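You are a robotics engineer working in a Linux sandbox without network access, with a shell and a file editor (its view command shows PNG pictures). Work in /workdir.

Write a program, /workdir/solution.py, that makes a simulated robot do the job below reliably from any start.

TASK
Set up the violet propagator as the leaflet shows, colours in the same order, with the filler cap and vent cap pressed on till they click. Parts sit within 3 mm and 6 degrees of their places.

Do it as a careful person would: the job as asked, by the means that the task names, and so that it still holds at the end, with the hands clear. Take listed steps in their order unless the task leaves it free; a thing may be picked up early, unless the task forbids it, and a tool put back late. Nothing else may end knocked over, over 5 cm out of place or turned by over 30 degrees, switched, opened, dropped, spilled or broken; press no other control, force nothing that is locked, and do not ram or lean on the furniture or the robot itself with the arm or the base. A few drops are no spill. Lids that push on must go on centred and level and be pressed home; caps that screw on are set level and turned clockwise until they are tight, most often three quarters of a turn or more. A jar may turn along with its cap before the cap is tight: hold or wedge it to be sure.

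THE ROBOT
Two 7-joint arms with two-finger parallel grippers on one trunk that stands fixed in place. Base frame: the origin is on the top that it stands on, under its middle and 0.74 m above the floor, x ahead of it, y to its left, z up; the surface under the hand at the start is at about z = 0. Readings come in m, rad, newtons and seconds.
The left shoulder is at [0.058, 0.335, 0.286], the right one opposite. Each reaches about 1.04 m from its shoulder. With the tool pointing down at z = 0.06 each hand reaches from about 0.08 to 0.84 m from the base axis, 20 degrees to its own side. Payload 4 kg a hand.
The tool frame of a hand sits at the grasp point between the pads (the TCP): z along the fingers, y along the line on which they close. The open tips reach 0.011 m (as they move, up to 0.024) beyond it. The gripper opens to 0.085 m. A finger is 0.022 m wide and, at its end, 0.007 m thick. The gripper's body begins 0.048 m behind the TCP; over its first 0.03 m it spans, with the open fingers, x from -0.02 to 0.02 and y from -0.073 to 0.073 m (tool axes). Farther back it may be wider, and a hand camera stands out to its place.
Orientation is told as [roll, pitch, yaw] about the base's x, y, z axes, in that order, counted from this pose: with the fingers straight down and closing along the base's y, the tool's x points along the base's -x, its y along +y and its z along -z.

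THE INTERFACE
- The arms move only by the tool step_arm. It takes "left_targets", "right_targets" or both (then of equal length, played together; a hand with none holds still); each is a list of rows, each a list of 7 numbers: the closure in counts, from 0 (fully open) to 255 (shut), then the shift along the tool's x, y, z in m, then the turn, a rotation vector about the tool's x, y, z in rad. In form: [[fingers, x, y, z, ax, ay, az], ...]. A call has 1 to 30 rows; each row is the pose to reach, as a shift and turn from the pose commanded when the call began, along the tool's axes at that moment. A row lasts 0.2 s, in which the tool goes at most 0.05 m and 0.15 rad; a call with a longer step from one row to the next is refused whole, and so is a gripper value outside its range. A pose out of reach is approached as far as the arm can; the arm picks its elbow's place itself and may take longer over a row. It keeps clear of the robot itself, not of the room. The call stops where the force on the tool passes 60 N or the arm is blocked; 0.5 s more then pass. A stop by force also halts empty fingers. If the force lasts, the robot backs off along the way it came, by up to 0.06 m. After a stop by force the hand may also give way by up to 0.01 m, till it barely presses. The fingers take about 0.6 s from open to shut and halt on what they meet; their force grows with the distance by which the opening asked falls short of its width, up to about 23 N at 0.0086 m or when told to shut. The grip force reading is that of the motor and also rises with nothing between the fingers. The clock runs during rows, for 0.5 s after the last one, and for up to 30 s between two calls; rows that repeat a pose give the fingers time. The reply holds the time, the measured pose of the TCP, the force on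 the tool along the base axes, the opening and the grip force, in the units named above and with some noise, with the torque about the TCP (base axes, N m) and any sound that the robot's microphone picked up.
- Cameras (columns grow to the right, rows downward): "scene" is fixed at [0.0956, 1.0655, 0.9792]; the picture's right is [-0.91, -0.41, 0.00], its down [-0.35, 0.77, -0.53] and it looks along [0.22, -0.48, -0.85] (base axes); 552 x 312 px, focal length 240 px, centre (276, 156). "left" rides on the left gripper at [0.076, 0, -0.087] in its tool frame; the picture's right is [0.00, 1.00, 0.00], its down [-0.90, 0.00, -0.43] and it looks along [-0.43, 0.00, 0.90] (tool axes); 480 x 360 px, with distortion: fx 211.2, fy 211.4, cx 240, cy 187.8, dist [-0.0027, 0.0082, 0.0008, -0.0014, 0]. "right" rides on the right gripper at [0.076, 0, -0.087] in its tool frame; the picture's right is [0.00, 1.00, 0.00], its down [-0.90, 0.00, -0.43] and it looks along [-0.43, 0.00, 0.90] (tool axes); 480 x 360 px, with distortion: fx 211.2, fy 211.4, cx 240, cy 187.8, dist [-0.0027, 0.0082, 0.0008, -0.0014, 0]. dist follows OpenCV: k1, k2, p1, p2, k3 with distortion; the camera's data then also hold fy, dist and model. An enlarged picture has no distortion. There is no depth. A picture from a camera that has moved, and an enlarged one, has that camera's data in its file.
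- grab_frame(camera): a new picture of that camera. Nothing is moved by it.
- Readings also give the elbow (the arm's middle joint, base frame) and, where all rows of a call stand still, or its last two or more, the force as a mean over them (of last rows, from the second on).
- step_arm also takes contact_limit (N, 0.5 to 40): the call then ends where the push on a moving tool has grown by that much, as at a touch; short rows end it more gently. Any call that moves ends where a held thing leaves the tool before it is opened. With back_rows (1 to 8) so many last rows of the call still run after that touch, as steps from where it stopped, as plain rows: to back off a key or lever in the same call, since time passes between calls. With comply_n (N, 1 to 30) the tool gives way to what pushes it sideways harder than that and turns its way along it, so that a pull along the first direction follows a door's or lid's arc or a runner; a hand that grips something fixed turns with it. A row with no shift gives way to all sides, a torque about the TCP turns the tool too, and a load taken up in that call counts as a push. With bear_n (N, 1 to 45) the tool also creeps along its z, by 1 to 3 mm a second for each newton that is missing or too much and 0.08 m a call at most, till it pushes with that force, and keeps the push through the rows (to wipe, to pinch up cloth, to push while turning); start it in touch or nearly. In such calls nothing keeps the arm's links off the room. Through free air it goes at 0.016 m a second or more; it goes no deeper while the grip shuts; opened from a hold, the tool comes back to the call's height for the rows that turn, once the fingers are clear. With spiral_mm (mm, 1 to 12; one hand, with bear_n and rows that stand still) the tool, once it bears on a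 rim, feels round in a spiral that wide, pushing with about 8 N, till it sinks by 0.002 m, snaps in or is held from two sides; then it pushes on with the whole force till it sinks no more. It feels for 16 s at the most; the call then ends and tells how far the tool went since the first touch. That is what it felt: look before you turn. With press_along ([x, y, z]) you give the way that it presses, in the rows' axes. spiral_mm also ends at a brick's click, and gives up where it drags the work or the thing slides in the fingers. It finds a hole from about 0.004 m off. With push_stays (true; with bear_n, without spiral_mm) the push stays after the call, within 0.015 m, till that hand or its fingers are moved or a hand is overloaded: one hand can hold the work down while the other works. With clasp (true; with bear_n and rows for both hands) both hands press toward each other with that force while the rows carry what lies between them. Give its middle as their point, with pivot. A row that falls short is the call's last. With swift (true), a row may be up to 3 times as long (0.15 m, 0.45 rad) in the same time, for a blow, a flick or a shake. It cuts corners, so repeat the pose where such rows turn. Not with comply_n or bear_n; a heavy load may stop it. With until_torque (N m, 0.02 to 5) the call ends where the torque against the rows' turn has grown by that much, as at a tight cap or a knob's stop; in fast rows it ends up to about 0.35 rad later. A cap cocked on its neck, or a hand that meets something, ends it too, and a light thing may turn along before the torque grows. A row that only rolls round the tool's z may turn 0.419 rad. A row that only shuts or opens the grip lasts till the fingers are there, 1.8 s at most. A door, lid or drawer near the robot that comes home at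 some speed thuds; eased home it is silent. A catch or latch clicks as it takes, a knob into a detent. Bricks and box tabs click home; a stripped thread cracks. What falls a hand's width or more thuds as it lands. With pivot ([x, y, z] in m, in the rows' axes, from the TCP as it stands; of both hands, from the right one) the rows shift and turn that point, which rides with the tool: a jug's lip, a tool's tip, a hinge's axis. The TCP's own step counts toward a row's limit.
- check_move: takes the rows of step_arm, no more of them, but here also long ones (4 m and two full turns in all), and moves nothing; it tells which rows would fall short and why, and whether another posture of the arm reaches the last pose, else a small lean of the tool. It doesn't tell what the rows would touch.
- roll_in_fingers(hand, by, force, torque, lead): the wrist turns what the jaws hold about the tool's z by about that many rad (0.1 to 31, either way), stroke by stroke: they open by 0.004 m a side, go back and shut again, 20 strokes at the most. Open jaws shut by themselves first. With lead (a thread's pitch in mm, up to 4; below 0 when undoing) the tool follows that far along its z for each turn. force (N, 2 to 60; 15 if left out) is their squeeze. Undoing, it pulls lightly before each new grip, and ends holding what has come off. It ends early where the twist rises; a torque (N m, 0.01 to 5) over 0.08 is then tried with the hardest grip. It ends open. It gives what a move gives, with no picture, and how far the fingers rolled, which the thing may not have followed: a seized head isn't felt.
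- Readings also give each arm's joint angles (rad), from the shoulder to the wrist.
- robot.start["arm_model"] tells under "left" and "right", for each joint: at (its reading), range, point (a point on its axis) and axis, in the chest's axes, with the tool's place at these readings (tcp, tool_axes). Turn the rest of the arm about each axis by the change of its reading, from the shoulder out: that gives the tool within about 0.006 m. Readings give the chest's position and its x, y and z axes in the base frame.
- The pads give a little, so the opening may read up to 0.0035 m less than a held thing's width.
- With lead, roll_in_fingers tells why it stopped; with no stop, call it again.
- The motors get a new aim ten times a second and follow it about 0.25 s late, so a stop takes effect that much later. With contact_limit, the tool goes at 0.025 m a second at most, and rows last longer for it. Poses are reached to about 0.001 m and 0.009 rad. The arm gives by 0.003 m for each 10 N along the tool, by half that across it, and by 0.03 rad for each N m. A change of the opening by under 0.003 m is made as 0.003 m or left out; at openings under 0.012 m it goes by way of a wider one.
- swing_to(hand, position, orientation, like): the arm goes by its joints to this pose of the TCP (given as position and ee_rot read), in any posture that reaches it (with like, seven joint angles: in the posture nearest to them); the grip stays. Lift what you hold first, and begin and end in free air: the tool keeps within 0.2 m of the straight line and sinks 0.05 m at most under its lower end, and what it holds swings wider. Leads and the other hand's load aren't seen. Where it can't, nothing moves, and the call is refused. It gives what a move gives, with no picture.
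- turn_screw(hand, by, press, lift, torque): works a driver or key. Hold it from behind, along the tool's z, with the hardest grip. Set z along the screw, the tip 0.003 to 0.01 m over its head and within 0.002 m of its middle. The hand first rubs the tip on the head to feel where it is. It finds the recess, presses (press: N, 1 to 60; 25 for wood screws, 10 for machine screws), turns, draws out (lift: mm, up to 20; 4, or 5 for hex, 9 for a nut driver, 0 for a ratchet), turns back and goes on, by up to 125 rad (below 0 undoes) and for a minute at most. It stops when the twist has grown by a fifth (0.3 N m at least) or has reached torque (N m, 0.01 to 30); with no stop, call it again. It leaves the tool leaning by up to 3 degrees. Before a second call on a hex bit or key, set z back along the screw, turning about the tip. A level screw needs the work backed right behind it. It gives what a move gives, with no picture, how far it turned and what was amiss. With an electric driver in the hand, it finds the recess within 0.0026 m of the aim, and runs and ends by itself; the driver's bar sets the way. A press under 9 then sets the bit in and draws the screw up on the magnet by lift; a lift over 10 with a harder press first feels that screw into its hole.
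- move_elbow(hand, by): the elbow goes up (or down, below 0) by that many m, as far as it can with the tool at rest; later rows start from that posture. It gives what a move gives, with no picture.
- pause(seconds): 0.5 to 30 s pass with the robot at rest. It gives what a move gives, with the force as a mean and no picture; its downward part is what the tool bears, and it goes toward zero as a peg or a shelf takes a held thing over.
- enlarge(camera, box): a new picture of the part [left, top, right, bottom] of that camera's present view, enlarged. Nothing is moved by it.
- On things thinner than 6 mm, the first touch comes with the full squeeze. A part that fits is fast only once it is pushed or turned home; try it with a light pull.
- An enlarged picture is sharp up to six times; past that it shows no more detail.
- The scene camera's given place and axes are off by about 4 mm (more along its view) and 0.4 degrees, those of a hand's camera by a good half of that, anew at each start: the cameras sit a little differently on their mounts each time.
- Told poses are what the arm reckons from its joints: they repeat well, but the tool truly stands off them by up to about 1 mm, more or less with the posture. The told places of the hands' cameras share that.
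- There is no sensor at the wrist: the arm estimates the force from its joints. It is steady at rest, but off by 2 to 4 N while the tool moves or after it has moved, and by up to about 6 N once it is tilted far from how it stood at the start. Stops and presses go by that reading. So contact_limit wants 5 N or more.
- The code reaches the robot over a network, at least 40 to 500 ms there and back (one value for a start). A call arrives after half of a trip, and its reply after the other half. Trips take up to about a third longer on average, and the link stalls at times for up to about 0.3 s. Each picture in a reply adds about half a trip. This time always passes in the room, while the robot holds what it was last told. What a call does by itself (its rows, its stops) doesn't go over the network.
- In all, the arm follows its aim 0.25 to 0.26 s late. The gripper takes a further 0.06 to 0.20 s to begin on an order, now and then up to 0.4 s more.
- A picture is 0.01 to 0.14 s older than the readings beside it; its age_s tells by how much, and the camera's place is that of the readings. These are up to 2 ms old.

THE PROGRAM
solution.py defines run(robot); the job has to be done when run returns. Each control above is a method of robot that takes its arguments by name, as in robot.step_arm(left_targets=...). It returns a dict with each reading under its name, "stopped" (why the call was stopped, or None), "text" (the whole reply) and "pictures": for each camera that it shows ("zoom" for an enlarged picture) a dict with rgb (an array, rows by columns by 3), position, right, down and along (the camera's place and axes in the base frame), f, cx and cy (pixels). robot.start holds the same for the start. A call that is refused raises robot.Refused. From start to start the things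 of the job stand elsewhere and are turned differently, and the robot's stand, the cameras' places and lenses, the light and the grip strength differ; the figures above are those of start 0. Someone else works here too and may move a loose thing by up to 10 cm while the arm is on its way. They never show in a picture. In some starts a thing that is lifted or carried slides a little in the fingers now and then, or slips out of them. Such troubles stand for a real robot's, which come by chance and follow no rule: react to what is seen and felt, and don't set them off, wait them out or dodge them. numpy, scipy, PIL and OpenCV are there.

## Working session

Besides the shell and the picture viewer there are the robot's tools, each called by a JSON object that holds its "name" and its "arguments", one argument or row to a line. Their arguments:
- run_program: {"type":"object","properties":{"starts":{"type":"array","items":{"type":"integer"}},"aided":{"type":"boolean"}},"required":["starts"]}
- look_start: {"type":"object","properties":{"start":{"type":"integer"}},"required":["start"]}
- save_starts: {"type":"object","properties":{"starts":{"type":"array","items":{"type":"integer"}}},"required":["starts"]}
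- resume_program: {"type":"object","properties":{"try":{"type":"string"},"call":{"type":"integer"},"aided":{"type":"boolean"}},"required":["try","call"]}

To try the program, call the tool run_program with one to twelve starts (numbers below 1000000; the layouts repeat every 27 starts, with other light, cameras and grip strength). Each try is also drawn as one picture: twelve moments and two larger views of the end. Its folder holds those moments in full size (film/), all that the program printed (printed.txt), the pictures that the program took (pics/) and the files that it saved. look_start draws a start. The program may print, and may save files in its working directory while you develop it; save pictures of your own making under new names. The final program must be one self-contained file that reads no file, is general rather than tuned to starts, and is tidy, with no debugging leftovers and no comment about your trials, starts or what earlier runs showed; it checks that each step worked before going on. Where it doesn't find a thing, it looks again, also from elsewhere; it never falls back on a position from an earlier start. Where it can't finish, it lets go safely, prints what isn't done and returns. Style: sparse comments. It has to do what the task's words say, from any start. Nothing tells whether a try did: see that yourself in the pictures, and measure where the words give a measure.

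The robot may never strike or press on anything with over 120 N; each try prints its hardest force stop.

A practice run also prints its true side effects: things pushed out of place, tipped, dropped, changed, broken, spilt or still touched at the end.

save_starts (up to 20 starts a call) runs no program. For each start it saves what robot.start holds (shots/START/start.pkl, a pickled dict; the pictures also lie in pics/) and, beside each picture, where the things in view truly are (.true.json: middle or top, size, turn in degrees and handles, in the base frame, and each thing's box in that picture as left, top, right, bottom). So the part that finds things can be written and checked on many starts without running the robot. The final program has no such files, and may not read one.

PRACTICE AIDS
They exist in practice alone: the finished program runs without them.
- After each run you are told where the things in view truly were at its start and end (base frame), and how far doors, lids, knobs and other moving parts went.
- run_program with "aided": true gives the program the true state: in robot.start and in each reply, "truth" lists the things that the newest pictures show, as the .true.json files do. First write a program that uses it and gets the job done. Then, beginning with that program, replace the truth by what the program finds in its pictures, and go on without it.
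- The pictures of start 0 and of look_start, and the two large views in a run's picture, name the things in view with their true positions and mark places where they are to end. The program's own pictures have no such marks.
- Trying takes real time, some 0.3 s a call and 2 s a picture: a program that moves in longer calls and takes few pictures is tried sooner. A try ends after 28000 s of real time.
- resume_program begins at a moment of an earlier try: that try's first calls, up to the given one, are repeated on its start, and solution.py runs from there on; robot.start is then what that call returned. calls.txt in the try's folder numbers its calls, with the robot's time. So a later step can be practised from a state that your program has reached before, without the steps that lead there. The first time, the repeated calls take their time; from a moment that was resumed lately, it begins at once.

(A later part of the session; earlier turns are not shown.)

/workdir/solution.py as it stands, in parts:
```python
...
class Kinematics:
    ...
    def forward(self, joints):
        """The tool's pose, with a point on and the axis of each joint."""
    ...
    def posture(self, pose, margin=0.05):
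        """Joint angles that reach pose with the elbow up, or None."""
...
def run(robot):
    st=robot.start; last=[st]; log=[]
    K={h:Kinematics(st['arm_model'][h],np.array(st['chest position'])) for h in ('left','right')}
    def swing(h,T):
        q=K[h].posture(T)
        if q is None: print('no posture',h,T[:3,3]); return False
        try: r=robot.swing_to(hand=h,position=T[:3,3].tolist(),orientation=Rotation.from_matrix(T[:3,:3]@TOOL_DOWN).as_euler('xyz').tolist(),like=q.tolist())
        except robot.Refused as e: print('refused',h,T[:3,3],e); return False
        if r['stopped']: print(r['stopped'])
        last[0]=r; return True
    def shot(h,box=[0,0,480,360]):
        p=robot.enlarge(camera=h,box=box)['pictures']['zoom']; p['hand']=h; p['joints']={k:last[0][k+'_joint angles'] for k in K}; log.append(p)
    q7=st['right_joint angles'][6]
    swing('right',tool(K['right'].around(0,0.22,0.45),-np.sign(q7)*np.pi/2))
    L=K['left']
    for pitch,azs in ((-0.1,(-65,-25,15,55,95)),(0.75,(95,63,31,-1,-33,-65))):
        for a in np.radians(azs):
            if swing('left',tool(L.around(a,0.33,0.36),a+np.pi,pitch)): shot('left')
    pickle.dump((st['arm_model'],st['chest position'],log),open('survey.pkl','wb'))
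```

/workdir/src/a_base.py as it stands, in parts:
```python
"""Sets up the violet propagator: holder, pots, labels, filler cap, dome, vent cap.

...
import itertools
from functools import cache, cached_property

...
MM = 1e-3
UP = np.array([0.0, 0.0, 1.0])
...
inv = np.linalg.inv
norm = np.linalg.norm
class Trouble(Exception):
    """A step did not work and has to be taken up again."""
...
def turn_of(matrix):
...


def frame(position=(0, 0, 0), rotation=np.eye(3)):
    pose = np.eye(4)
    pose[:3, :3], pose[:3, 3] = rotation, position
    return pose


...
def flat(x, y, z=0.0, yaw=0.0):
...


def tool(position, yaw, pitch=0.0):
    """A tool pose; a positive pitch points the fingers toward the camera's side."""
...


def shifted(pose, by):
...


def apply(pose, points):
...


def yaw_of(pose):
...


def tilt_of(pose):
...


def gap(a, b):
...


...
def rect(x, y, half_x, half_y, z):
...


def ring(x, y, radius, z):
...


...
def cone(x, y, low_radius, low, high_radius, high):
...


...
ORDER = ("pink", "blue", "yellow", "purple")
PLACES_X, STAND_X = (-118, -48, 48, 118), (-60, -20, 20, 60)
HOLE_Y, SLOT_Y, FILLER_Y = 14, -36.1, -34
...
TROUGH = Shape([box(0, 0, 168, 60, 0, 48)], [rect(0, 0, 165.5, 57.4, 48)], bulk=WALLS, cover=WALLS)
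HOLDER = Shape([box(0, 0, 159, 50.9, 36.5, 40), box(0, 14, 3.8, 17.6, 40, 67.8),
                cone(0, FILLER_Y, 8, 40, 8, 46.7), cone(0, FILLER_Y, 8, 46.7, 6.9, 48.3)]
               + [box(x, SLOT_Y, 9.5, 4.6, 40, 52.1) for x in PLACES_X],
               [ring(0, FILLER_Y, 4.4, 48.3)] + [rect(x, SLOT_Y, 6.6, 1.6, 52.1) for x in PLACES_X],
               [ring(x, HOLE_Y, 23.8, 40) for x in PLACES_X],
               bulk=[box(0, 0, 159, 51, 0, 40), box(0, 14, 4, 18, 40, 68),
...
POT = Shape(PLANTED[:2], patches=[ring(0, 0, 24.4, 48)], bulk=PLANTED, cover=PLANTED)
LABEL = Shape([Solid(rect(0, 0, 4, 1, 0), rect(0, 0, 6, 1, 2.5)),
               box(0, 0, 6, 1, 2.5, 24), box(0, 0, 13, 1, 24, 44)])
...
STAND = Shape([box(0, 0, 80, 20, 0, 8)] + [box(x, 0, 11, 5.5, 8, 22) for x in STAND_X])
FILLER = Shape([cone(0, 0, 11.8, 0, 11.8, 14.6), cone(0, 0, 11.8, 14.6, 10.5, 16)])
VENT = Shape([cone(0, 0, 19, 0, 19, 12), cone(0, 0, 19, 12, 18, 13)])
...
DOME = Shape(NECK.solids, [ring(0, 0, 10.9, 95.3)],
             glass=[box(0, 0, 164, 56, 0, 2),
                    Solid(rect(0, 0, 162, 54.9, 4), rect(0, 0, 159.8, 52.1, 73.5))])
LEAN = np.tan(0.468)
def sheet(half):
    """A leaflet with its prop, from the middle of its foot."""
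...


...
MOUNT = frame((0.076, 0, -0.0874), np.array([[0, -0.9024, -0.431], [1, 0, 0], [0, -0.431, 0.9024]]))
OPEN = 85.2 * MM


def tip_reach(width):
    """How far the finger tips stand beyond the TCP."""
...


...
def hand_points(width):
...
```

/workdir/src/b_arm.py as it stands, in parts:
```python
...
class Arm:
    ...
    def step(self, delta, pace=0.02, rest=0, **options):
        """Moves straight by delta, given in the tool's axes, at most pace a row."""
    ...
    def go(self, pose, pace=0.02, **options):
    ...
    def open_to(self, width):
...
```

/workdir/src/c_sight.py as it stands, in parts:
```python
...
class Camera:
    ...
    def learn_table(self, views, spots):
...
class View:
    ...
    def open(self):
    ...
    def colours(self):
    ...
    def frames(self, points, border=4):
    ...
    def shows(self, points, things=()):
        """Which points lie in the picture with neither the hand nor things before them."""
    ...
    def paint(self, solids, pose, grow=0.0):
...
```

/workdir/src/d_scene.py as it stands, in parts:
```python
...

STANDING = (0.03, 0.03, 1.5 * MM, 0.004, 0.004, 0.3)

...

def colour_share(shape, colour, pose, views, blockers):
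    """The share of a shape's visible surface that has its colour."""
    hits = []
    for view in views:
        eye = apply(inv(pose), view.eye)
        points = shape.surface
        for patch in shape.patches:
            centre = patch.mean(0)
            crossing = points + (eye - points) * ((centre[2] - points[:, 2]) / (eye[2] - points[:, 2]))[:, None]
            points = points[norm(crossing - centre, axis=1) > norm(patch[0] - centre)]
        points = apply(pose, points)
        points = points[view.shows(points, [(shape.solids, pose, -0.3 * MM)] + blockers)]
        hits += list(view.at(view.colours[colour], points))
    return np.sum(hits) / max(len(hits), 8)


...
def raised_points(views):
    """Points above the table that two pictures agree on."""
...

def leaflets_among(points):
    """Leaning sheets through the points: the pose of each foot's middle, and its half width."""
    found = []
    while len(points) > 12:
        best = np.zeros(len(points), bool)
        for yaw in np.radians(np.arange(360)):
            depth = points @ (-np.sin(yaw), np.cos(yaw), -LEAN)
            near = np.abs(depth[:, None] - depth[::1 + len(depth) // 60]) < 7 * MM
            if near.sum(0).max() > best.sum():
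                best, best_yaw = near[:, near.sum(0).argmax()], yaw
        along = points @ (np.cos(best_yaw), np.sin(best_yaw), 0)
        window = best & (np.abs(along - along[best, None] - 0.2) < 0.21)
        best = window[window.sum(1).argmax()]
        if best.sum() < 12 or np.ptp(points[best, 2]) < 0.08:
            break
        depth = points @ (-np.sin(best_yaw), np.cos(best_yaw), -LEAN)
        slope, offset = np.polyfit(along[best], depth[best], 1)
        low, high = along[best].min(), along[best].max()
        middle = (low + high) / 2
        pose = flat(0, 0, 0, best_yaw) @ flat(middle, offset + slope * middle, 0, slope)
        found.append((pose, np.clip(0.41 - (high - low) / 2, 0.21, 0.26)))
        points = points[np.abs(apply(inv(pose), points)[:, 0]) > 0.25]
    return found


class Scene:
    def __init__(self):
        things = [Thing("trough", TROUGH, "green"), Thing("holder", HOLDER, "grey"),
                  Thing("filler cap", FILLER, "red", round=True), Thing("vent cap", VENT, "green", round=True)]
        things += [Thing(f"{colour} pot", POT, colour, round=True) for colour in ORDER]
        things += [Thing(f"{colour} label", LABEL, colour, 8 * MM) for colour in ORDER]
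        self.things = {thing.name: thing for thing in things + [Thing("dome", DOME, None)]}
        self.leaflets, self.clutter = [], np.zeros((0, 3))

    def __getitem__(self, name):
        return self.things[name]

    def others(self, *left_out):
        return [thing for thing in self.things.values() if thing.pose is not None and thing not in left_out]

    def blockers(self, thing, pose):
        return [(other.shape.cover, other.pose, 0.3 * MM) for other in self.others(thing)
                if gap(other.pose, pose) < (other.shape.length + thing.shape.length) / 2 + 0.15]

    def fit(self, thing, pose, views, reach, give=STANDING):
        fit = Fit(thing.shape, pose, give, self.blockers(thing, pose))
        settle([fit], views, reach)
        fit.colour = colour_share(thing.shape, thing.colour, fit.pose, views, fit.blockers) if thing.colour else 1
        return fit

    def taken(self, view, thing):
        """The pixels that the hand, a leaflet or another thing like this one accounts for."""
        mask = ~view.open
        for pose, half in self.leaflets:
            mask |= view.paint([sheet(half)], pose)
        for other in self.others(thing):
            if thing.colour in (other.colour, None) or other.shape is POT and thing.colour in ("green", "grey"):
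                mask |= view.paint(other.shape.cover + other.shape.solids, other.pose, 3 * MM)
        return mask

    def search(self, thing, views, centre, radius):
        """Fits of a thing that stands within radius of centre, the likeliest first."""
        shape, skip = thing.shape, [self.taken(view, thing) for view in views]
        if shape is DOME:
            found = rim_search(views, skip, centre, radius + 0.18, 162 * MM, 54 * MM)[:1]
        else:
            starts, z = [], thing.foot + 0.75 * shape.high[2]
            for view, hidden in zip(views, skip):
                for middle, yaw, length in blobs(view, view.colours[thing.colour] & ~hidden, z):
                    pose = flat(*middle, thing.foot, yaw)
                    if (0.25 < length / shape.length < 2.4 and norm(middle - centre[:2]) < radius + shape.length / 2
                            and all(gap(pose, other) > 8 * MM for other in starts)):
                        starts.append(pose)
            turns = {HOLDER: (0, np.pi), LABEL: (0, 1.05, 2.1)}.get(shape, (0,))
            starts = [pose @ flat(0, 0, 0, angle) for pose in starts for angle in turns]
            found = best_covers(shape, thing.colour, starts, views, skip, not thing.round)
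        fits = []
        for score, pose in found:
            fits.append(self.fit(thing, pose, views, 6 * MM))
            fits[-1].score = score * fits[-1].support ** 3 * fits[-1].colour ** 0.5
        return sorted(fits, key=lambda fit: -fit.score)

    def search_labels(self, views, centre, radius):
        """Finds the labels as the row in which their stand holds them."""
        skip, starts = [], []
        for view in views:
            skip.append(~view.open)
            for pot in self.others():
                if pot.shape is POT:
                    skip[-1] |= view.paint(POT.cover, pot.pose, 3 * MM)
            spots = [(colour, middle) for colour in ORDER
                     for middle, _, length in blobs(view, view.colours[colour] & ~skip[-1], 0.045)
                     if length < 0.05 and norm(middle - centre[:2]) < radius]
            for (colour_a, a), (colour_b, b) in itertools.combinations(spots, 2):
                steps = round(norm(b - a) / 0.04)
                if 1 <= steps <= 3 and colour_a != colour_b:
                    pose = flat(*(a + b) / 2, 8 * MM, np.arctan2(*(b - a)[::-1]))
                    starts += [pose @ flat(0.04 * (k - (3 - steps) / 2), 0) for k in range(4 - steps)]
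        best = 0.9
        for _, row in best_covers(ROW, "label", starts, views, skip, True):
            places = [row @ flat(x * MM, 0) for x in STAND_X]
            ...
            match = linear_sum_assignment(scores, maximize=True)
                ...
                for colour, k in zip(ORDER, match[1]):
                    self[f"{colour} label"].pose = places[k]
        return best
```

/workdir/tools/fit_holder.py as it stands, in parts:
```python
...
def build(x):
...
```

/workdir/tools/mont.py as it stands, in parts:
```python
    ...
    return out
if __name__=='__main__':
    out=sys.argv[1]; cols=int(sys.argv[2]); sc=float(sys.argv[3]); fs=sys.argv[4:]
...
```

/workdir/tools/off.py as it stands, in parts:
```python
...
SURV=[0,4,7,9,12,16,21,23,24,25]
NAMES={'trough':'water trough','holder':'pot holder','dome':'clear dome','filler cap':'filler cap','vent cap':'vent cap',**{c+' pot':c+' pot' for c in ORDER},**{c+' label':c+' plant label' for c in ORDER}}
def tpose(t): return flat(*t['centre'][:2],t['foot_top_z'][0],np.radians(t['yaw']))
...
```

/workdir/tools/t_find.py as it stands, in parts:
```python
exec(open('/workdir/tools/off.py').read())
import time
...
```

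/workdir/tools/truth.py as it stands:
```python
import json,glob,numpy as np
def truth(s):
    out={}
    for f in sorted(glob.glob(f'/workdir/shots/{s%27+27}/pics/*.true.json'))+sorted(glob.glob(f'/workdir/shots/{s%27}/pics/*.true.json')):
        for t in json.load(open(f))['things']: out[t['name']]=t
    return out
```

```bash
cd /workdir && cat > src/e_room.py <<'E'


# ---------------------------------------------------------------- keeping clear

class Room:
    """What one arm has to keep clear of, as maps of heights with ever wider margins."""

    CORNER, CELLS = np.array([-0.8, -1.2]), (2000, 2800)
    COSTS = {25: 0.0, 15: 0.1, 8: 0.4, 4: 1.0, 1: 3.0}

    def __init__(self, scene, arm, other, left_out=()):
        self.arm, self.other = arm, other.body(other.joints)
        blocks = [apply(thing.pose, solid.corners) for thing in scene.others(*left_out) for solid in thing.shape.bulk]
        blocks += [apply(pose, rect(0, 97 + z * LEAN / 2, half / MM, 97 - z * LEAN / 2, z + 12))
                   for pose, half in scene.leaflets for z in range(0, 265, 12)]
        blocks += [ring(*spot / MM, 20, 135) for spot in scene.clutter]
        self.walls = ConvexHull(np.vstack([block[:, :2] for block in blocks] + scene.visited)).equations
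        blocks += [solid.corners for solid in MAST]
        blocks += [ring(*each.kin.shoulder[:2] / MM, 50, 340) for each in (arm, other)]
        outlines = sorted(((int(np.ceil(block[:, 2].max() / MM)), cv2.convexHull(self.cells(block)[:, ::-1].copy()))
                           for block in blocks), key=lambda entry: entry[0])
        self.heights = {}
        for margin in (55, *self.COSTS):
            self.heights[margin] = heights = np.zeros(self.CELLS, np.int16)
            for top, outline in outlines:
                cv2.fillConvexPoly(heights, outline, top)
                cv2.polylines(heights, [outline], True, top, 2 * margin)

    def cells(self, points):
        return np.clip(np.round((points[:, :2] - self.CORNER) / MM), 0, np.array(self.CELLS) - 1).astype(np.int32)

    def free(self, points, margin, upward=1.0):
        i, j = self.cells(points).T
        return bool(np.all(points[:, 2] / MM - margin * upward > self.heights[margin][i, j]))

    def outside(self, points):
        """How far the points stand out of the space that is known to have no wall in it."""
        return max(0.0, (points[:, :2] @ self.walls[:, :2].T + self.walls[:, 2]).max())

    def arm_free(self, joints):
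        body = self.arm.body(joints)
        return (norm(body[:, :2], axis=1).min() > 0.1 and cdist(body, self.other).min() > 0.125
                and self.free(body[24:-3], 55))

    def rate(self, pose, widths, lift):
        """The cost of having the hand at pose and straight above it, with the joint angles."""
        cost = 0.0
        for width in widths:
            hand = hand_points(round(width / MM))
            upward = np.clip((hand[:, 2].max() - hand[:, 2] - 0.01) / 0.05, 0, 1)
            points = apply(pose, hand)
            cost = max(cost, next((c for m, c in self.COSTS.items() if self.free(points, m, upward)), np.inf))
        outside = self.outside(points[::20])
        if cost == np.inf or outside > 0.12:
            return np.inf, None
        postures = []
        for height in (0, lift):
            postures.append(self.arm.kin.posture(shifted(pose, UP * height)))
            if postures[-1] is None or not self.arm_free(postures[-1]):
                return np.inf, None
        spare = np.min(np.abs(np.array(postures)[:, :, None] - self.arm.kin.range))
        return cost + 20 * outside + 8 * max(0, 0.25 - spare), postures[0]

    def passable(self, start, end):
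        arm = self.arm
        points = hand_points(round(arm.width / MM))[::2]
        if arm.held:
            points = np.vstack([points, apply(arm.grip, arm.held.shape.skin)])
        count = int(np.ceil(np.max(np.abs(end - start) * (50, 50, 40, 40, 25, 25, 15)))) + 1
        for joints in np.linspace(start, end, count):
            world = apply(arm.kin.forward(joints)[0], points)
            if not (self.free(world, 15) and self.arm_free(joints) and self.outside(world[::20]) < 0.13):
                return False
        return True

    def route(self, goal):
        """How far to rise first, and the postures that then lead to over the goal."""
        kin, start = self.arm.kin, self.arm.pose
        for z in (0, 0.1, 0.14, 0.19, 0.25, 0.32, 0.4):
            rise, sink = (max(0.0, z - pose[2, 3]) for pose in (start, goal))
            first = kin.posture(shifted(start, UP * rise), 0) if rise else self.arm.joints
            last = kin.posture(shifted(goal, UP * sink))
            if first is None or last is None:
                continue
            halfway = kin.forward((first + last) / 2)[0]
            detours = [kin.posture(frame(kin.around(kin.bearing(halfway[:3, 3]), radius, z + 0.06), halfway[:3, :3]))
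                       for radius in (0.4, 0.28, 0.52)]
            for knots in [[first, last]] + [[first, via, last] for via in detours if via is not None]:
                if all(self.passable(a, b) for a, b in zip(knots, knots[1:])):
                    return rise, knots
        raise Trouble(f"the {self.arm.name} arm finds no free way")

    def travel(self, goal):
        arm = self.arm
        rise, knots = self.route(goal)
        if rise > 2 * MM:
            arm.rise(rise)
        for start, end in zip(knots, knots[1:]):
            hops = int(np.ceil(np.max(np.abs(end - start) / (0.8, 0.8, 1.5, 1.2, 1.5, 1.5, 2.6)) + 1e-6))
            for joints in np.linspace(start, end, hops + 1)[1:]:
                arm.swing(arm.kin.forward(joints)[0], joints)
        if gap(arm.pose, goal) > 4 * MM:
            arm.go(goal)

    def viewpoint(self, point, distance, dislike=lambda pose: 0):
        """A free pose of the tool that aims the camera at point."""
        options = []
        for yaw, pitch in itertools.product(np.arange(16) * np.pi / 8, (-0.3, 0, 0.25, 0.5, 0.75, 1.0)):
            pose = tool((0, 0, 0), yaw, pitch)
            pose[:3, 3] = point - apply(pose @ MOUNT, (0, -0.15 * distance, distance))
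            cost, joints = self.rate(pose, [self.arm.width], 0.02)
            if cost < 0.5:
                options.append((cost + dislike(pose) + 0.15 * norm(joints - self.arm.joints), len(options), pose))
        if not options:
            raise Trouble(f"the {self.arm.name} arm finds no place to look from")
        return min(options)[2]
E
python3 - <<'E'
s=open('/workdir/src/a_base.py').read()
s=s.replace('''OPEN = 85.2 * MM
''','''OPEN = 85.2 * MM
MAST = [cone(0, 0, 70, 0, 70, 120), cone(0, 0, 40, 120, 40, 1200)]
''')
open('/workdir/src/a_base.py','w').write(s)

s=open('/workdir/src/d_scene.py').read()
a=s.index("STANDING ="); b=s.index("def colour_share")
s=s[:a]+'''STANDING = (0.02, 0.02, 1.5 * MM, 0.005, 0.005, 0.2)
ROUND, HALF_TURN = np.arange(24) * np.pi / 12, (0, np.pi)


@dataclass(eq=False)
class Thing:
    """A thing of the kit. Sizes are in mm, in its own frame, or in its support's for seat."""

    name: str
    shape: Shape
    colour: str = None
    alike: tuple = (0,)        # turns that make no difference to it
    foot: float = 0.0          # the height at which it stands at first
    pinch: tuple = None        # the lowest place for the finger tips
    width: float = 0.0         # between the fingers
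    grasps: tuple = (0,)       # turns of the hand
    support: str = None
    seat: tuple = None
    entry: float = 0.0         # the height over its seat at which it is about to touch
    clear: float = 0.0         # the height over its seat at which it passes over the rest
    play: tuple = (1, 1)       # how far off it may come down, along x and y
    press: float = 0.0         # newtons that take it home
    pose: np.ndarray = None
    rides: str = None          # the thing that it moves with

    @property
    def round(self):
        return self.alike is ROUND

    @property
    def middle(self):
        return apply(self.pose, self.shape.middle)

    @property
    def corners(self):
        return apply(self.pose, self.shape.corners)

    def grasp(self, yaw, pitch):
        """The tool's pose on it."""
        pose = tool((0, 0, 0), yaw, pitch)
        tips = np.array(self.pinch) * MM + UP * 10 * MM * abs(np.sin(pitch))
        return shifted(pose, tips - pose[:3, 2] * tip_reach(self.width * MM))


def kit():
    """The parts in the order in which the leaflet puts them together, the trough first."""
    things = [Thing("trough", TROUGH, "green", HALF_TURN),
              Thing("holder", HOLDER, "grey", pinch=(0, 14, 45), width=7.6, grasps=(np.pi / 2, -np.pi / 2),
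                    support="trough", seat=(0, 0, 3), entry=50, clear=70, play=(1, 1))]
    things += [Thing(f"{colour} pot", POT, colour, ROUND, pinch=(0, 0, 36), width=52,
                     support="holder", seat=(x, HOLE_Y, 7), entry=38, clear=55, play=(1.5, 1.5))
               for colour, x in zip(ORDER, PLACES_X)]
    things += [Thing(f"{colour} label", LABEL, colour, HALF_TURN, foot=8 * MM, pinch=(0, 0, 27), width=2,
                     support="holder", seat=(x, SLOT_Y, 40), entry=15, clear=35, play=(1, 0.3))
               for colour, x in zip(ORDER, PLACES_X)]
    return things + [
        Thing("filler cap", FILLER, "red", ROUND, pinch=(0, 0, 4), width=23.6,
              support="holder", seat=(0, FILLER_Y, 40), entry=12, clear=35, play=(0.5, 0.5), press=30),
        Thing("dome", DOME, None, HALF_TURN, pinch=(0, 0, 78), width=34, grasps=ROUND[:12],
              support="trough", seat=(0, 0, 41), entry=11, clear=68, play=(0.6, 0.6)),
        Thing("vent cap", VENT, "green", ROUND, pinch=(0, 0, 3), width=38,
              support="dome", seat=(0, 0, 87), entry=12, clear=30, play=(0.5, 0.5), press=30)]


'''+s[b:]
a=s.index("class Scene:"); b=s.index("    def taken(self")
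s=s[:a]+'''class Scene:
    def __init__(self):
        self.things = {thing.name: thing for thing in kit() + [Thing("stand", STAND, "wood")]}
        self.leaflets, self.clutter, self.visited = [], [], []

    def __getitem__(self, name):
        return self.things[name]

    def others(self, *left_out):
        return [thing for thing in self.things.values() if thing.pose is not None and thing not in left_out]

    def seat(self, thing):
        return self[thing.support].pose @ flat(*np.array(thing.seat) * MM)

    def place(self, thing, pose):
        """Notes where a thing is, and so where those are that move with it."""
        if thing.rides:
            change = pose @ inv(thing.pose)
            for other in self.others(thing):
                if other.rides == thing.rides:
                    other.pose = change @ other.pose
        thing.pose = pose

    def blockers(self, thing, pose):
        return [(other.shape.cover, other.pose, 0.3 * MM) for other in self.others(thing)
                if gap(other.pose, pose) < (other.shape.length + thing.shape.length) / 2 + 0.12]

    def fit(self, thing, pose, views, reach, give=STANDING, **options):
        options.setdefault("rest", flat(*pose[:2, 3], thing.foot, yaw_of(pose)))
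        fit = Fit(thing.shape, pose, give, self.blockers(thing, pose), **options)
        settle([fit], views, reach)
        if thing.colour:
            fit.colour = colour_share(thing.shape, thing.colour, fit.pose, views, fit.blockers)
        fit.score = fit.support ** 3 * fit.colour ** 0.5
        return fit

'''+s[b:]
s=s.replace("fits[-1].score = score * fits[-1].support ** 3 * fits[-1].colour ** 0.5","fits[-1].score *= score")
s=s.replace('''                    self[f"{colour} label"].pose = places[k]
        return best
''','''                    self[f"{colour} label"].pose, self[f"{colour} label"].rides = places[k], "stand"
                self["stand"].pose, self["stand"].rides = shifted(row, -UP * 8 * MM), "stand"
        return best > 0.9

    def search_clutter(self, views, bases):
        """Coloured things that are no part of the kit, as spots on the table."""
        spots = np.mgrid[-0.3:0.8:0.01, -0.6:1.3:0.01, 0.015:0.02].reshape(3, -1).T
        seen, strange = np.zeros((2, len(spots)))
        for view in views:
            known = ~view.open | view.paint(MAST + bases, np.eye(4))
            for pose, half in self.leaflets:
                known |= view.paint([sheet(half)], pose)
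            for thing in self.others():
                known |= view.paint(thing.shape.cover + thing.shape.solids, thing.pose, 6 * MM)
            shown = view.frames(spots)
            shown[shown] = ~view.at(known, spots[shown])
            seen += shown
            strange[shown] += view.at(view.colours["yellow"] | view.colours["green"], spots[shown])
        self.clutter = list(spots[(strange > 0.5 * seen) & (strange > 1), :2])
''')
open('/workdir/src/d_scene.py','w').write(s)
s=open('/workdir/src/a_base.py').read()
s=s.replace("from functools","from dataclasses import dataclass\nfrom functools")
open('/workdir/src/a_base.py','w').write(s)
E
cat > src/f_job.py <<'E'


# ---------------------------------------------------------------- the job

PITCHES = (0, 0.15, -0.15, 0.3, -0.3, 0.45, -0.45, 0.6, -0.6, 0.75, -0.75)


class Job:
    def __init__(self, robot):
        self.robot, self.scene = robot, Scene()
        self.arms = [Arm(robot, "left"), Arm(robot, "right")]
        self.survey_views = []
        for arm in self.arms:
            self.scene.visited += [arm.body(arm.joints)[:, :2], ring(*arm.kin.shoulder[:2] / MM, 200, 0)[:, :2]]

    def other(self, arm):
        return self.arms[arm is self.arms[0]]

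    def room(self, arm, *left_out):
        return Room(self.scene, arm, self.other(arm), left_out + (arm.held,))

    def parking(self, arm):
        bearing = 1.1 * (arm.name == "left")
        return tool(arm.kin.around(bearing, 0.22, 0.45), bearing + np.pi + np.copysign(1.5, arm.kin.side))

    def park(self, arm):
        if gap(arm.pose, self.parking(arm)) > 0.02:
            self.room(arm).travel(self.parking(arm))

    # ------------------------------------------------------------ finding things

    def sweep(self, arm):
        """Pictures from all round an arm's foot."""
        views, bearings = [], np.radians([95, 63, 31, -1, -30, -58]) * arm.kin.side
        stops = [(bearing, 0.05) for bearing in np.linspace(bearings[-1], bearings[0], 5)]
        for bearing, pitch in stops + [(bearing, 0.75) for bearing in bearings]:
            pose = tool(arm.kin.around(bearing, 0.31, 0.36), bearing + np.pi, pitch)
            self.scene.visited.append(apply(pose, hand_points(85)[::50])[:, :2])
            try:
                self.room(arm).travel(pose)
                views.append(arm.look())
            except Trouble:
                self.scene.visited.pop()
        spots = np.mgrid[0.1:0.4:0.01, -0.3:0.3:0.01, 0:1].reshape(3, -1).T + arm.kin.shoulder * (0, 1, 0)
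        arm.camera.learn_table(views, spots)
        return views

    def survey(self):
        scene, arm = self.scene, self.arms[0]
        self.park(self.other(arm))
        self.survey_views = views = self.sweep(arm)
        scene.leaflets = leaflets_among(raised_points(views))
        centre = np.array([0.3, 0.35, 0])
        for thing in scene.things.values():
            if thing.shape not in (LABEL, STAND):
                fits = scene.search(thing, views, centre, 0.85)
                thing.pose = fits[0].pose if fits else None
        scene.search_labels(views, centre, 0.85)
        scene.search_clutter(views, [cone(*each.kin.shoulder[:2] / MM, 55, 0, 55, 340) for each in self.arms])
        scene["trough"].rides = "trough"
        self.calibrate(arm)
        self.find_front(arm)
        self.read_labels(arm)

    def calibrate(self, arm):
        """Fits the camera's seat on the hand to views of the holder from three sides."""
        holder, views, yaws = self.scene["holder"], [], []
        for _ in range(3):
            room = self.room(arm)
            room.travel(room.viewpoint(holder.middle, 0.22, lambda pose: sum(
                2 * max(0, np.cos(yaw_of(pose) - yaw)) for yaw in yaws)))
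            yaws.append(yaw_of(arm.pose))
            views += [arm.look(), arm.look(apply(holder.pose, rect(0, 0, 75, 45, 40)))]
        fit = Fit(HOLDER, holder.pose, (0.02, 0.02, 0.2 * MM, 0.001, 0.001, 0.2), self.scene.blockers(holder, holder.pose),
                  flat(*holder.pose[:2, 3], holder.foot, yaw_of(holder.pose)))
        settle([fit], views, 6 * MM, arm.camera)
        self.scene.place(holder, fit.pose)
        arm.camera.calibrated = True

    def find_front(self, arm):
        """Turns the trough's frame so that its white plate is on the -y side."""
        trough, room = self.scene["trough"], self.room(arm)

        def slant(pose):
            sight = apply(inv(trough.pose) @ pose, MOUNT[:3, 3]) - (0, 0, 0.02)
            return 4 * abs(0.7 - abs(sight[1]) / norm(sight)) + 2 * abs(sight[0]) / norm(sight)

        room.travel(room.viewpoint(trough.middle, 0.3, slant))
        view = arm.look(trough.corners)
        self.scene.place(trough, self.scene.fit(trough, trough.pose, [view], 5 * MM).pose)
        if apply(inv(trough.pose), view.eye)[1] > 0:
            trough.pose = trough.pose @ flat(0, 0, 0, np.pi)
        plate = apply(trough.pose, np.mgrid[-24:25:4, -60.5:-60, 15:28:3].reshape(3, -1).T * MM)
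        plate = plate[view.shows(plate, self.scene.blockers(trough, trough.pose))]
        if np.mean(view.at(view.colours["green"], plate)) > 0.6:
            trough.pose = trough.pose @ flat(0, 0, 0, np.pi)

    def read_labels(self, arm):
        stand, room = self.scene["stand"], self.room(arm)

        def slant(pose):
            sight = apply(inv(stand.pose) @ pose, MOUNT[:3, 3]) - (0, 0, 0.04)
            return 4 * abs(0.6 - abs(sight[1]) / norm(sight)) + 2 * abs(sight[0]) / norm(sight)

        room.travel(room.viewpoint(stand.middle + UP * 0.03, 0.25, slant))
        self.scene.search_labels([arm.look(apply(stand.pose, rect(0, 0, 140, 50, 40)))], stand.middle, 0.2)

    def follow(self, arm, thing, focus):
        """Measures a thing afresh from where the hand is; tells whether it has been moved."""
        scene, before = self.scene, thing.pose
        views = [arm.look(), arm.look(focus)]
        fit = scene.fit(thing, thing.pose, views, 4 * MM)
        if fit.support < 0.45 or fit.colour < 0.3:
            fits = scene.search(thing, views[:1], thing.middle, 0.15)
            if not fits or fits[0].support < 0.45:
                raise Trouble(f"the {thing.name} is not where it was")
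            fit = fits[0]
        scene.place(thing, fit.pose)
        return gap(before, thing.pose) > 8 * MM

    # ------------------------------------------------------------ taking a part

    def options(self, room, thing, pose, grasp, lift):
        widths = [thing.width * MM, thing.width * MM + 6 * MM]
        tools = [pose @ flat(0, 0, 0, angle) @ grasp for angle in thing.alike]
        rated = [(*room.rate(each, widths, lift), each) for each in tools]
        return [entry for entry in rated if entry[0] < np.inf]

    def plan(self, thing, goal):
        """The arm, and the tool's pose on the thing, that best take it to goal."""
        best, plan = np.inf, None
        for arm in self.arms:
            other = self.other(arm)
            joints, other.joints = other.joints, other.kin.posture(self.parking(other))
            room = self.room(arm, thing)
            other.joints = joints
            for pitch, yaw in itertools.product(PITCHES, thing.grasps):
                base = 2.5 * abs(pitch) + 2 * (arm.name == "right") + 2 * np.cos(yaw) ** 2 * (thing.shape is DOME)
                if base >= best:
                    continue
                grasp = thing.grasp(yaw, pitch)
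                picks = self.options(room, thing, thing.pose, grasp, self.overhead(thing))
                puts = picks and self.options(room, thing, goal, grasp, thing.clear * MM)
                for (pick_cost, start, pick), (put_cost, end, _) in itertools.product(picks, puts):
                    cost = base + pick_cost + put_cost + 0.15 * abs(end[6] - start[6]) + 0.08 * abs(start[6] - arm.joints[6])
                    if cost < best:
                        best, plan = cost, (arm, inv(thing.pose) @ pick)
        return plan

    @staticmethod
    def overhead(thing):
        return thing.shape.high[2] - thing.pinch[2] * MM + 0.022

    def take(self, thing):
        for _ in range(4):
            plan = self.plan(thing, self.scene.seat(thing))
            if not plan:
                raise Trouble(f"no arm can bring the {thing.name} to its place")
            arm, grasp = plan
            self.park(self.other(arm))
            if not arm.camera.calibrated:
                self.sweep(arm)
                self.calibrate(arm)
            room = self.room(arm, thing)
            spread = next((extra for extra in (0.02, 0.014, 0.01)
                           if room.rate(thing.pose @ grasp, [thing.width * MM + extra], 0)[0] < 3), 0.006)
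            arm.open_to(thing.width * MM + spread)
            self.room(arm).travel(shifted(thing.pose @ grasp, UP * self.overhead(thing)))
            pinch = apply(thing.pose, np.array(thing.pinch) * MM)
            if not self.follow(arm, thing, pinch + (thing.corners - pinch).clip(-0.06, 0.06) * 1.2):
                break
        else:
            raise Trouble(f"the {thing.name} does not stay in one place")
        target = thing.pose @ grasp
        arm.go(shifted(target, UP * (self.overhead(thing) - 0.012)))
        arm.go(target, 0.005, contact_limit=8)
        if arm.stopped:
            arm.rise(self.overhead(thing))
            raise Trouble(f"the fingers met something on the way to the {thing.name}")
        arm.open_to(0)
        if not -4.5 * MM < arm.width - thing.width * MM < 2 * MM or arm.width < 0.8 * MM:
            arm.open_to(thing.width * MM + spread)
            arm.rise(self.overhead(thing))
            raise Trouble(f"the fingers missed the {thing.name}")
        arm.held, arm.grip, thing.rides = thing, inv(arm.pose) @ thing.pose, None
        arm.grip[1, 3] -= apply(arm.grip, np.array(thing.pinch) * MM)[1]
        arm.rise(0.035, 0.008)
        self.check_grip(arm, [arm.look(apply(arm.pose @ arm.grip, thing.shape.corners))], 3 * MM)
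        return arm

    def check_grip(self, arm, views, reach):
        """Measures how the held part sits in the fingers."""
        thing, hand = arm.held, views[-1].tool
        pose = hand @ arm.grip
        give = (1 * MM, 1 * MM, 1 * MM, 0.01, 0.01, 0.01) if thing.shape is LABEL else (3 * MM, 2 * MM, 3 * MM, 0.02, 0.08, 0.03)
        fit = self.scene.fit(thing, pose, views, reach, give, rest=pose, axes=hand[:3, :3])
        arm.grip, thing.pose = inv(hand) @ fit.pose, fit.pose
        return fit

    # ------------------------------------------------------------ setting it in

    def bring(self, arm, thing):
        """Carries the part over its seat; gives the turn at which it is to go in."""
        scene, support = self.scene, self.scene[thing.support]
        for _ in range(4):
            room = self.room(arm)
            options = self.options(room, thing, scene.seat(thing), inv(arm.grip), thing.clear * MM)
            if not options:
                raise Trouble(f"the {thing.name} cannot be set in as it is held")
            target = min(options, key=lambda entry: entry[0] + 0.15 * abs(entry[1][6] - arm.joints[6]))[2]
            turned = inv(scene.seat(thing)) @ target @ arm.grip
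            room.travel(shifted(target, UP * thing.clear * MM))
            thing.pose = arm.pose @ arm.grip
            if not self.follow(arm, support, self.focus(arm, thing)):
                return turned
        raise Trouble(f"the {support.name} does not stay in one place")

    def focus(self, arm, thing):
        seat = self.scene.seat(thing)
        around = apply(seat, thing.shape.corners + np.sign(thing.shape.corners) * (0.012, 0.012, 0))
        return np.vstack([around[around[:, 2] < seat[2, 3] + (thing.entry + 2) * MM],
                          apply(arm.pose @ arm.grip, thing.shape.corners)])

    def line_up(self, arm, thing, turned):
        """Steps down to just over the seat, correcting by what the camera shows."""
        scene, support = self.scene, self.scene[thing.support]
        for attempt in range(5):
            view = arm.look(self.focus(arm, thing))
            self.check_grip(arm, [view], 2 * MM)
            scene.place(support, scene.fit(support, support.pose, [view], 2 * MM).pose)
            seat = scene.seat(thing) @ turned
            foot = thing.shape.corners[thing.shape.corners[:, 2] < 1 * MM]
            off = apply(inv(seat) @ thing.pose, foot) - foot
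            height = off[:, 2].min()
            if height < (thing.entry + 4) * MM and np.all(np.abs(off[:, :2]).max(0) < np.array(thing.play) * MM):
                break
            lower = height - 2.5 * MM if (thing.entry + 0.5) * MM < height < (thing.entry + 6) * MM else (thing.entry + 2.5) * MM
            arm.step(inv(view.tool) @ shifted(seat, UP * lower) @ inv(arm.grip), 0.006)
        else:
            height = lower
        return height

    def set_in(self, arm, thing):
        turned = self.bring(arm, thing)
        height = self.line_up(arm, thing, turned)
        floor = arm.pose[2, 3] - height
        if height > 0.02:
            arm.rise(0.008 - height, 0.004, contact_limit=6)
        if not arm.stopped:
            arm.rise(floor - 4 * MM - arm.pose[2, 3], 0.0012, contact_limit=6)
        if thing.press:
            arm.rise(-0.016, 0.0012, contact_limit=thing.press)
        thing.pose = arm.pose @ arm.grip
        arm.open_to(thing.width * MM + 8 * MM)
        arm.held, thing.rides = None, "trough"
        arm.rise(self.overhead(thing), 0.01)
        view = arm.look(thing.corners)
        fit = self.scene.fit(thing, self.scene.seat(thing) @ turned, [view], 3 * MM, (3 * MM,) * 3 + (0.05,) * 3,
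                             rest=self.scene.seat(thing) @ turned)
        thing.pose, thing.foot = fit.pose, self.scene[thing.support].foot + thing.seat[2] * MM

    def run(self):
        self.survey()
        for thing in self.scene.things.values():
            if thing.support:
                self.set_in(self.take(thing), thing)
        for arm in self.arms:
            self.park(arm)


def run(robot):
    Job(robot).run()
E
cat > tools/tail_dev.py <<'E'


# ======== development only ========
import pickle, os, time, traceback
LOG={'n':0,'views':[],'calls':0}
def F(a,k=1): return np.array2string(np.array(a)*1.0,precision=k,suppress_small=True,separator=',').replace(' ','')
def PD(a,b):
    d=inv(a)@b; return F(d[:3,3]/MM)+F(np.degrees(turn_of(d)))
def say(*a): print('%4d %6.1f'%(LOG['calls'],LOG.get('t',0)),*a)
_note=Arm.note
def note(s,r):
    _note(s,r); LOG['t']=r['t']
Arm.note=note
_call=Arm.call
def call(s,control,**k):
    p0=s.pose
    try: _call(s,control,**k)
    except Trouble as e: say('   REFUSED',e); raise
    finally: LOG['calls']+=1
    opts={a:b for a,b in k.items() if a not in('left_targets','right_targets','hand','position','orientation','like')}
    snd=[l for l in s.text.splitlines() if any(w in l.lower() for w in ('click','thud','sound','heard','crack'))]
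    if opts or s.stopped or snd: say('   ',s.name[0],control,opts,'moved',F((s.pose-p0)[:3,3]/MM),'z %.1f'%(s.pose[2,3]/MM),'F',F(s.force),'w %.1f'%(s.width/MM),(s.stopped or '')[:110],*snd)
Arm.call=call
_look=Arm.look
def look(s,points=None):
    v=_look(s,points); LOG['calls']+=1; v.id=LOG['calls']; return v
Arm.look=look
_vinit=View.__init__
def vinit(s,picture,camera,width):
    _vinit(s,picture,camera,width); s.raw=(picture,width)
View.__init__=vinit
_settle=settle
def settle(fits,views,reach,camera=None):
    p0=[f.pose for f in fits]; r=_settle(fits,views,reach,camera)
    if len(views)<8:
        for f,p in zip(fits,p0): LOG['views'].append(([v.id for v in views],[v.raw for v in views],views[0].camera.fix.copy(),views[0].camera.table,[k for k,x in globals().items() if x is f.shape][0],p,f.pose,f.rest,f.firmness,reach,f.blockers and [([x.corners for x in b[0]],b[1],b[2]) for b in f.blockers]))
    if camera: say('  calib',F(camera.fix[:3,3]/MM),F(turn_of(camera.fix)*1e3),'sup %.2f'%fits[0].support)
    return r
_fit=Scene.fit
def fit(s,thing,pose,views,*a,**k):
    f=_fit(s,thing,pose,views,*a,**k)
    if len(views)<8:
        rel=' seat '+PD(s.seat(thing),f.pose) if thing.support and s[thing.support].pose is not None and gap(s.seat(thing),f.pose)<.09 else ''
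        say('  fit#%d'%(len(LOG['views'])-1),thing.name,'sup %.2f col %.2f'%(f.support,f.colour),'at',F(f.pose[:3,3]/MM),'%.1f'%np.degrees(yaw_of(f.pose)),'chg',PD(pose,f.pose),rel)
    return f
Scene.fit=fit
_plan=Job.plan
def plan(s,thing,goal):
    t=time.process_time(); p=_plan(s,thing,goal)
    say('PLAN',thing.name,p and (p[0].name,'yaw %.0f'%np.degrees(yaw_of(thing.pose@p[1])),'tilt %.0f'%(180-np.degrees(tilt_of(p[1])))),'%.1fs'%(time.process_time()-t))
    return p
Job.plan=plan
def wrap_state(name):
    old=getattr(Job,name)
    def new(s,*a,**k):
        r=old(s,*a,**k)
        st=dict(things={n:{k:getattr(t,k) for k in ('pose','rides','foot')} for n,t in s.scene.things.items()},scene={k:getattr(s.scene,k) for k in ('leaflets','clutter','visited')},
            arms=[dict(cam=vars(a.camera),closure=a.closure,held=a.held and a.held.name,grip=a.grip) for a in s.arms],model=s.robot.start.get('arm_model'))
        pickle.dump(st,open('state%03d.pkl'%LOG['calls'],'wb')); say('STATE after',name,*[x.name for x in a if isinstance(x,Thing)])
        return r
    setattr(Job,name,new)
for _n in ('survey','take','set_in'): wrap_state(_n)
def restore(job,st):
    for n,d in st['things'].items(): vars(job.scene[n]).update(d)
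    vars(job.scene).update(st['scene'])
    for a,d in zip(job.arms,st['arms']):
        vars(a.camera).update(d['cam']); a.closure=d['closure']; a.held=d['held'] and job.scene[d['held']]; a.grip=d['grip']
def run(robot):
    try:
        if RESUME: robot.start.setdefault('arm_model',RESUME['model']); LOG['calls']=RESUME['calls']
        job=Job(robot)
        if RESUME: restore(job,RESUME)
        MAIN(job)
    except Exception: print(traceback.format_exc()[-1500:])
    pickle.dump(LOG['views'],open('fits.pkl','wb'))
RESUME=None
def MAIN(job): job.run()
E
cat > tools/build.sh <<'E'
#!/bin/bash
# build.sh final | dev [main.py] [state.pkl]
cd /workdir
cat src/[a-f]_*.py > solution.py
if [ "$1" = dev ]; then
  cat tools/tail_dev.py >> solution.py
  [ -n "$2" ] && [ "$2" != - ] && cat "$2" >> solution.py
  [ -n "$3" ] && python3 - "$3" >> solution.py <<'P'
import sys,base64,re
f=sys.argv[1]
print("import base64\nRESUME=pickle.loads(base64.b64decode(%r)); RESUME['calls']=%d"%(base64.b64encode(open(f,'rb').read()).decode(),int(re.findall(r'state(\d+)',f)[0])))
P
fi
python3 -c "import ast;ast.parse(open('solution.py').read())" && wc -l solution.py
E
chmod +x tools/build.sh
cat > tools/t_plan.py <<'E'
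exec(open('/workdir/tools/off.py').read())
import time
class R: pass
def world(s):
    r=R(); r.start=pickle.load(open(f'/workdir/shots/{s}/start.pkl','rb')); J=Job(r); T=truth(s); S=J.scene
    for k,n in NAMES.items():
        if n in T: S[k].pose=tpose(T[n])
    if s==12:
        st=tpose(T['label stand']) if 'label stand' in T else tpose([t for n,t in T.items() if 'stand' in n][0])
        for c,x in zip(('blue','purple','pink','yellow'),STAND_X): S[c+' label'].pose=st@flat(x*MM,0,8*MM)
    if S['filler cap'].pose is None: S['filler cap'].pose=flat(.13,.2)
    a,b=S['blue label'].pose,S['yellow label'].pose; S['stand'].pose=flat(*((a+b)/2)[:2,3],0,yaw_of(a))
    if 'propagator leaflet' in T: S.leaflets=[(tpose(T['propagator leaflet'])@flat(0,-.0965),.215)]
    else: S.leaflets=[(flat(T['water trough']['centre'][0]+(.09 if abs(T['water trough']['yaw']+90)<20 else .2),T['water trough']['centre'][1],0,-np.pi/2),.215)]
    if 'hanger hook' in T: S.clutter=[np.array(T['hanger hook']['centre'][:2])+d for d in ((.01,0),(-.01,0),(0,.01),(0,-.01))]
    for b in np.radians([95,63,31,-1,-30,-58]): S.visited.append(apply(tool(J.arms[0].kin.around(b,.31,.36),b+np.pi,.05),hand_points(85)[::50])[:,:2])
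    for a in J.arms: a.pose=J.parking(a); a.joints=a.kin.posture(a.pose)
    return J
def jump(a,room,goal):
    rise,kn=room.route(goal); a.pose=goal; a.joints=a.kin.posture(goal); return rise,len(kn)
if __name__=='__main__':
  for s in map(int,sys.argv[1:]):
    J=world(s); S=J.scene; out=[]; t0=time.time()
    for th in S.things.values():
        if not th.support: continue
        p=J.plan(th,S.seat(th))
        if not p: out.append(th.name+':NONE'); th.pose=S.seat(th); continue
        a,g=p; o=J.other(a); o.pose=J.parking(o); o.joints=o.kin.posture(o.pose)
        pitch=np.arcsin(-g[2,0]) if 0 else np.arcsin(g[2,0])
        txt=f'{th.name[:2]}{th.name.split()[-1][0]}:{a.name[0].upper() if a.name=="right" else ""}{pitch:.2f}'.replace('0.00','0').replace('-0 ','0')
        try:
            a.width=th.width*MM+.014; c1=J.room(a,th).rate(th.pose@g,[th.width*MM+.006],0)[0]
            jump(a,J.room(a),shifted(th.pose@g,UP*J.overhead(th)))
            a.held,a.grip=th,inv(g); a.width=th.width*MM; a.pose=shifted(th.pose@g,UP*.035); a.joints=a.kin.posture(a.pose,0)
            room=J.room(a); c2,q,t=min(J.options(room,th,S.seat(th),g,th.clear*MM),key=lambda e:e[0]+.15*abs(e[1][6]-a.joints[6]))
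            jump(a,room,shifted(t,UP*th.clear*MM))
            if c1>1.1 or c2>1.1: txt+=f'({c1:.1f},{c2:.1f})'
        except Trouble as e: txt+='!'+str(e)
        a.held=None; th.pose=S.seat(th); out.append(txt)
    print(s,*out,'%.0fs'%(time.time()-t0),flush=True)
E
(python3 tools/t_plan.py $(seq 0 2 25) > v/p0.txt 2>&1 &) ; python3 tools/t_plan.py $(seq 1 2 25); sleep 15; cat v/p0.txt
```

```text
1 hoh:0 pip:-0.60 blp:0 yep:-0.30 pup:-0.30 pil:0 bll:0 yel:0 pul:0 fic:0(0.2,3.0) dod:-0.45!the left arm finds no free way vec:0(2.3,1.0) 9s
3 hoh:0 pip:-0.30 blp:-0.45 yep:-0.30 pup:-0.75 pil:0 bll:0 yel:0 pul:0 fic:0.15(0.0,3.0) dome:NONE vec:-0.30 8s
5 hoh:0 pip:-0.15 blp:-0.45(2.0,1.0) yep:-0.45 pup:-0.45 pil:-0.30(1.8,0.4) bll:-0.60 yel:0.30 pul:-0.60 fic:0(0.0,3.0) dome:NONE vec:-0.60 9s
7 hoh:0 pip:-0.30 blp:0 yep:-0.75 pup:-0.15 pil:0 bll:0 yel:0 pul:0 fic:-0.60(0.4,3.0) dome:NONE vec:0(1.1,1.0) 9s
9 hoh:0 pip:-0.75 blp:-0.45 yep:0 pup:-0.45 pil:0 bll:0.15 yel:0 pul:0 fic:-0.15(0.0,3.0) dome:NONE vec:-0.45 8s
11 hoh:0 pip:-0.30 blp:-0.15 yep:-0.30 pup:0 pil:-0.45 bll:-0.30 yel:0 pul:0 fic:-0.15(0.0,3.0) dome:NONE vec:0 9s
13 hoh:0 pip:-0.30 blp:-0.15 yep:0.30 pup:0 pil:0 bll:0 yel:0 pul:0 fic:-0.30(0.0,3.0) dome:NONE vec:0(1.5,1.0) 9s
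15 hoh:0 pip:0 blp:0 yep:-0.30 pup:0 pil:0 bll:0 yel:0 pul:0 fic:-0.30(0.0,3.0) dod:0 vec:-0.60 8s
17 hoh:0 pip:0 blp:-0.15 yep:0 pup:-0.30 pil:0 bll:0 yel:0 pul:0 fic:-0.30(0.5,3.0) dod:-0.30!the left arm finds no free way vec:-0.60 9s
19 hoh:0 pip:-0.30 blp:-0.15 yep:0 pup:0 pil:0 bll:0 yel:0 pul:0 fic:0(0.1,3.0) dome:NONE vec:-0.15 8s
21 hoh:0 pip:-0.15!the left arm finds no free way blp:0 yep:-0.30 pup:0 pil:0 bll:0 yel:0 pul:0 fic:0(0.1,3.0) dod:0 vec:-0.15 9s
23 hoh:0 pip:-0.30 blp:-0.60 yep:-0.60 pup:0 pil:-0.15 bll:-0.45 yel:0 pul:-0.30 fic:-0.60(0.0,2.2) dome:NONE vec:0 8s
25 hoh:-0.30 pip:-0.60 blp:0 yep:0.30 pup:0 pil:0 bll:0 yel:0 pul:0 fic:-0.30(0.7,3.0) dod:-0.45!the left arm finds no free way vec:-0.60 10s
0 hoh:0.30 pip:-0.15 blp:-0.15(1.4,1.0) yep:-0.45 pup:-0.60 pil:0 bll:0 yel:0.15 pul:0.45 fic:-0.60 dome:NONE vec:-0.15 10s
2 hoh:0 pip:-0.15 blp:-0.15 yep:-0.60 pup:-0.30 pil:0 bll:0 yel:0 pul:0 fic:R-0.30(0.0,3.0) dome:NONE vec:-0.60 9s
4 hoh:0 pip:-0.75 blp:0 yep:0 pup:-0.60 pil:-0.30 bll:-0.15(1.1,0.4) yel:0.15 pul:-0.45 fic:0(0.0,3.0) dome:NONE vec:0 9s
6 hoh:-0.15 pip:-0.60 blp:0 yep:-0.30 pup:0 pil:0 bll:0 yel:0 pul:0 fic:0(0.0,3.0) dod:0!the left arm finds no free way vec:0 9s
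8 hoh:0 pip:0 blp:-0.60 yep:-0.45 pup:0 pil:0 bll:0 yel:0 pul:0 fic:-0.15(0.4,3.0) dod:0!the left arm finds no free way vec:-0.45 9s
10 hoh:0 pip:-0.15 blp:0 yep:-0.30 pup:-0.60 pil:-0.30 bll:-0.60(1.5,0.4) yel:-0.30 pul:-0.60 fic:-0.30(0.0,3.0) dome:NONE vec:0(1.4,1.0) 10s
12 hoh:0 pip:R0!the right arm finds no free way blp:-0.30 yep:0.30!the left arm finds no free way pup:0.75!the left arm finds no free way pil:-0.15 bll:0 yel:R-0.60(1.3,0.4) pul:0 fic:0(0.7,3.0) dod:-0.45!the left arm finds no free way vec:-0.30 11s
14 hoh:0.15 pip:-0.45 blp:-0.60 yep:-0.30 pup:-0.60 pil:-0.45 bll:-0.30 yel:-0.30 pul:-0.60 fic:0(0.0,3.1) dome:NONE vec:0 10s
16 hoh:0 pip:0 blp:-0.15 yep:-0.30 pup:0 pil:0 bll:0 yel:0 pul:0 fic:0(0.0,3.0) dome:NONE vec:-0.45 8s
18 hoh:0 pip:-0.15 blp:-0.45 yep:-0.75 pup:0 pil:-0.30 bll:-0.45(1.3,0.4) yel:-0.15 pul:-0.45 fic:-0.60(0.1,1.2) dome:NONE vec:-0.15 8s
20 hoh:0 pip:-0.60 blp:0.15 yep:-0.45 pup:-0.15 pil:0 bll:0 yel:0 pul:0 fic:0(0.0,3.0) dome:NONE vec:-0.15 9s
22 hoh:0 pip:-0.15 blp:0 yep:-0.30 pup:-0.30 pil:-0.30 blue label:NONE yel:0 purple label:NONE fic:0(0.0,3.0) dome:NONE vec:-0.75 8s
24 hoh:0 pip:-0.45 blp:-0.75(0.6,3.0) yep:-0.30 pup:0 pil:-0.30 bll:0.45 yel:-0.15 pul:-0.45 fic:-0.60(0.0,4.3) dome:NONE vec:-0.30 9s
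```

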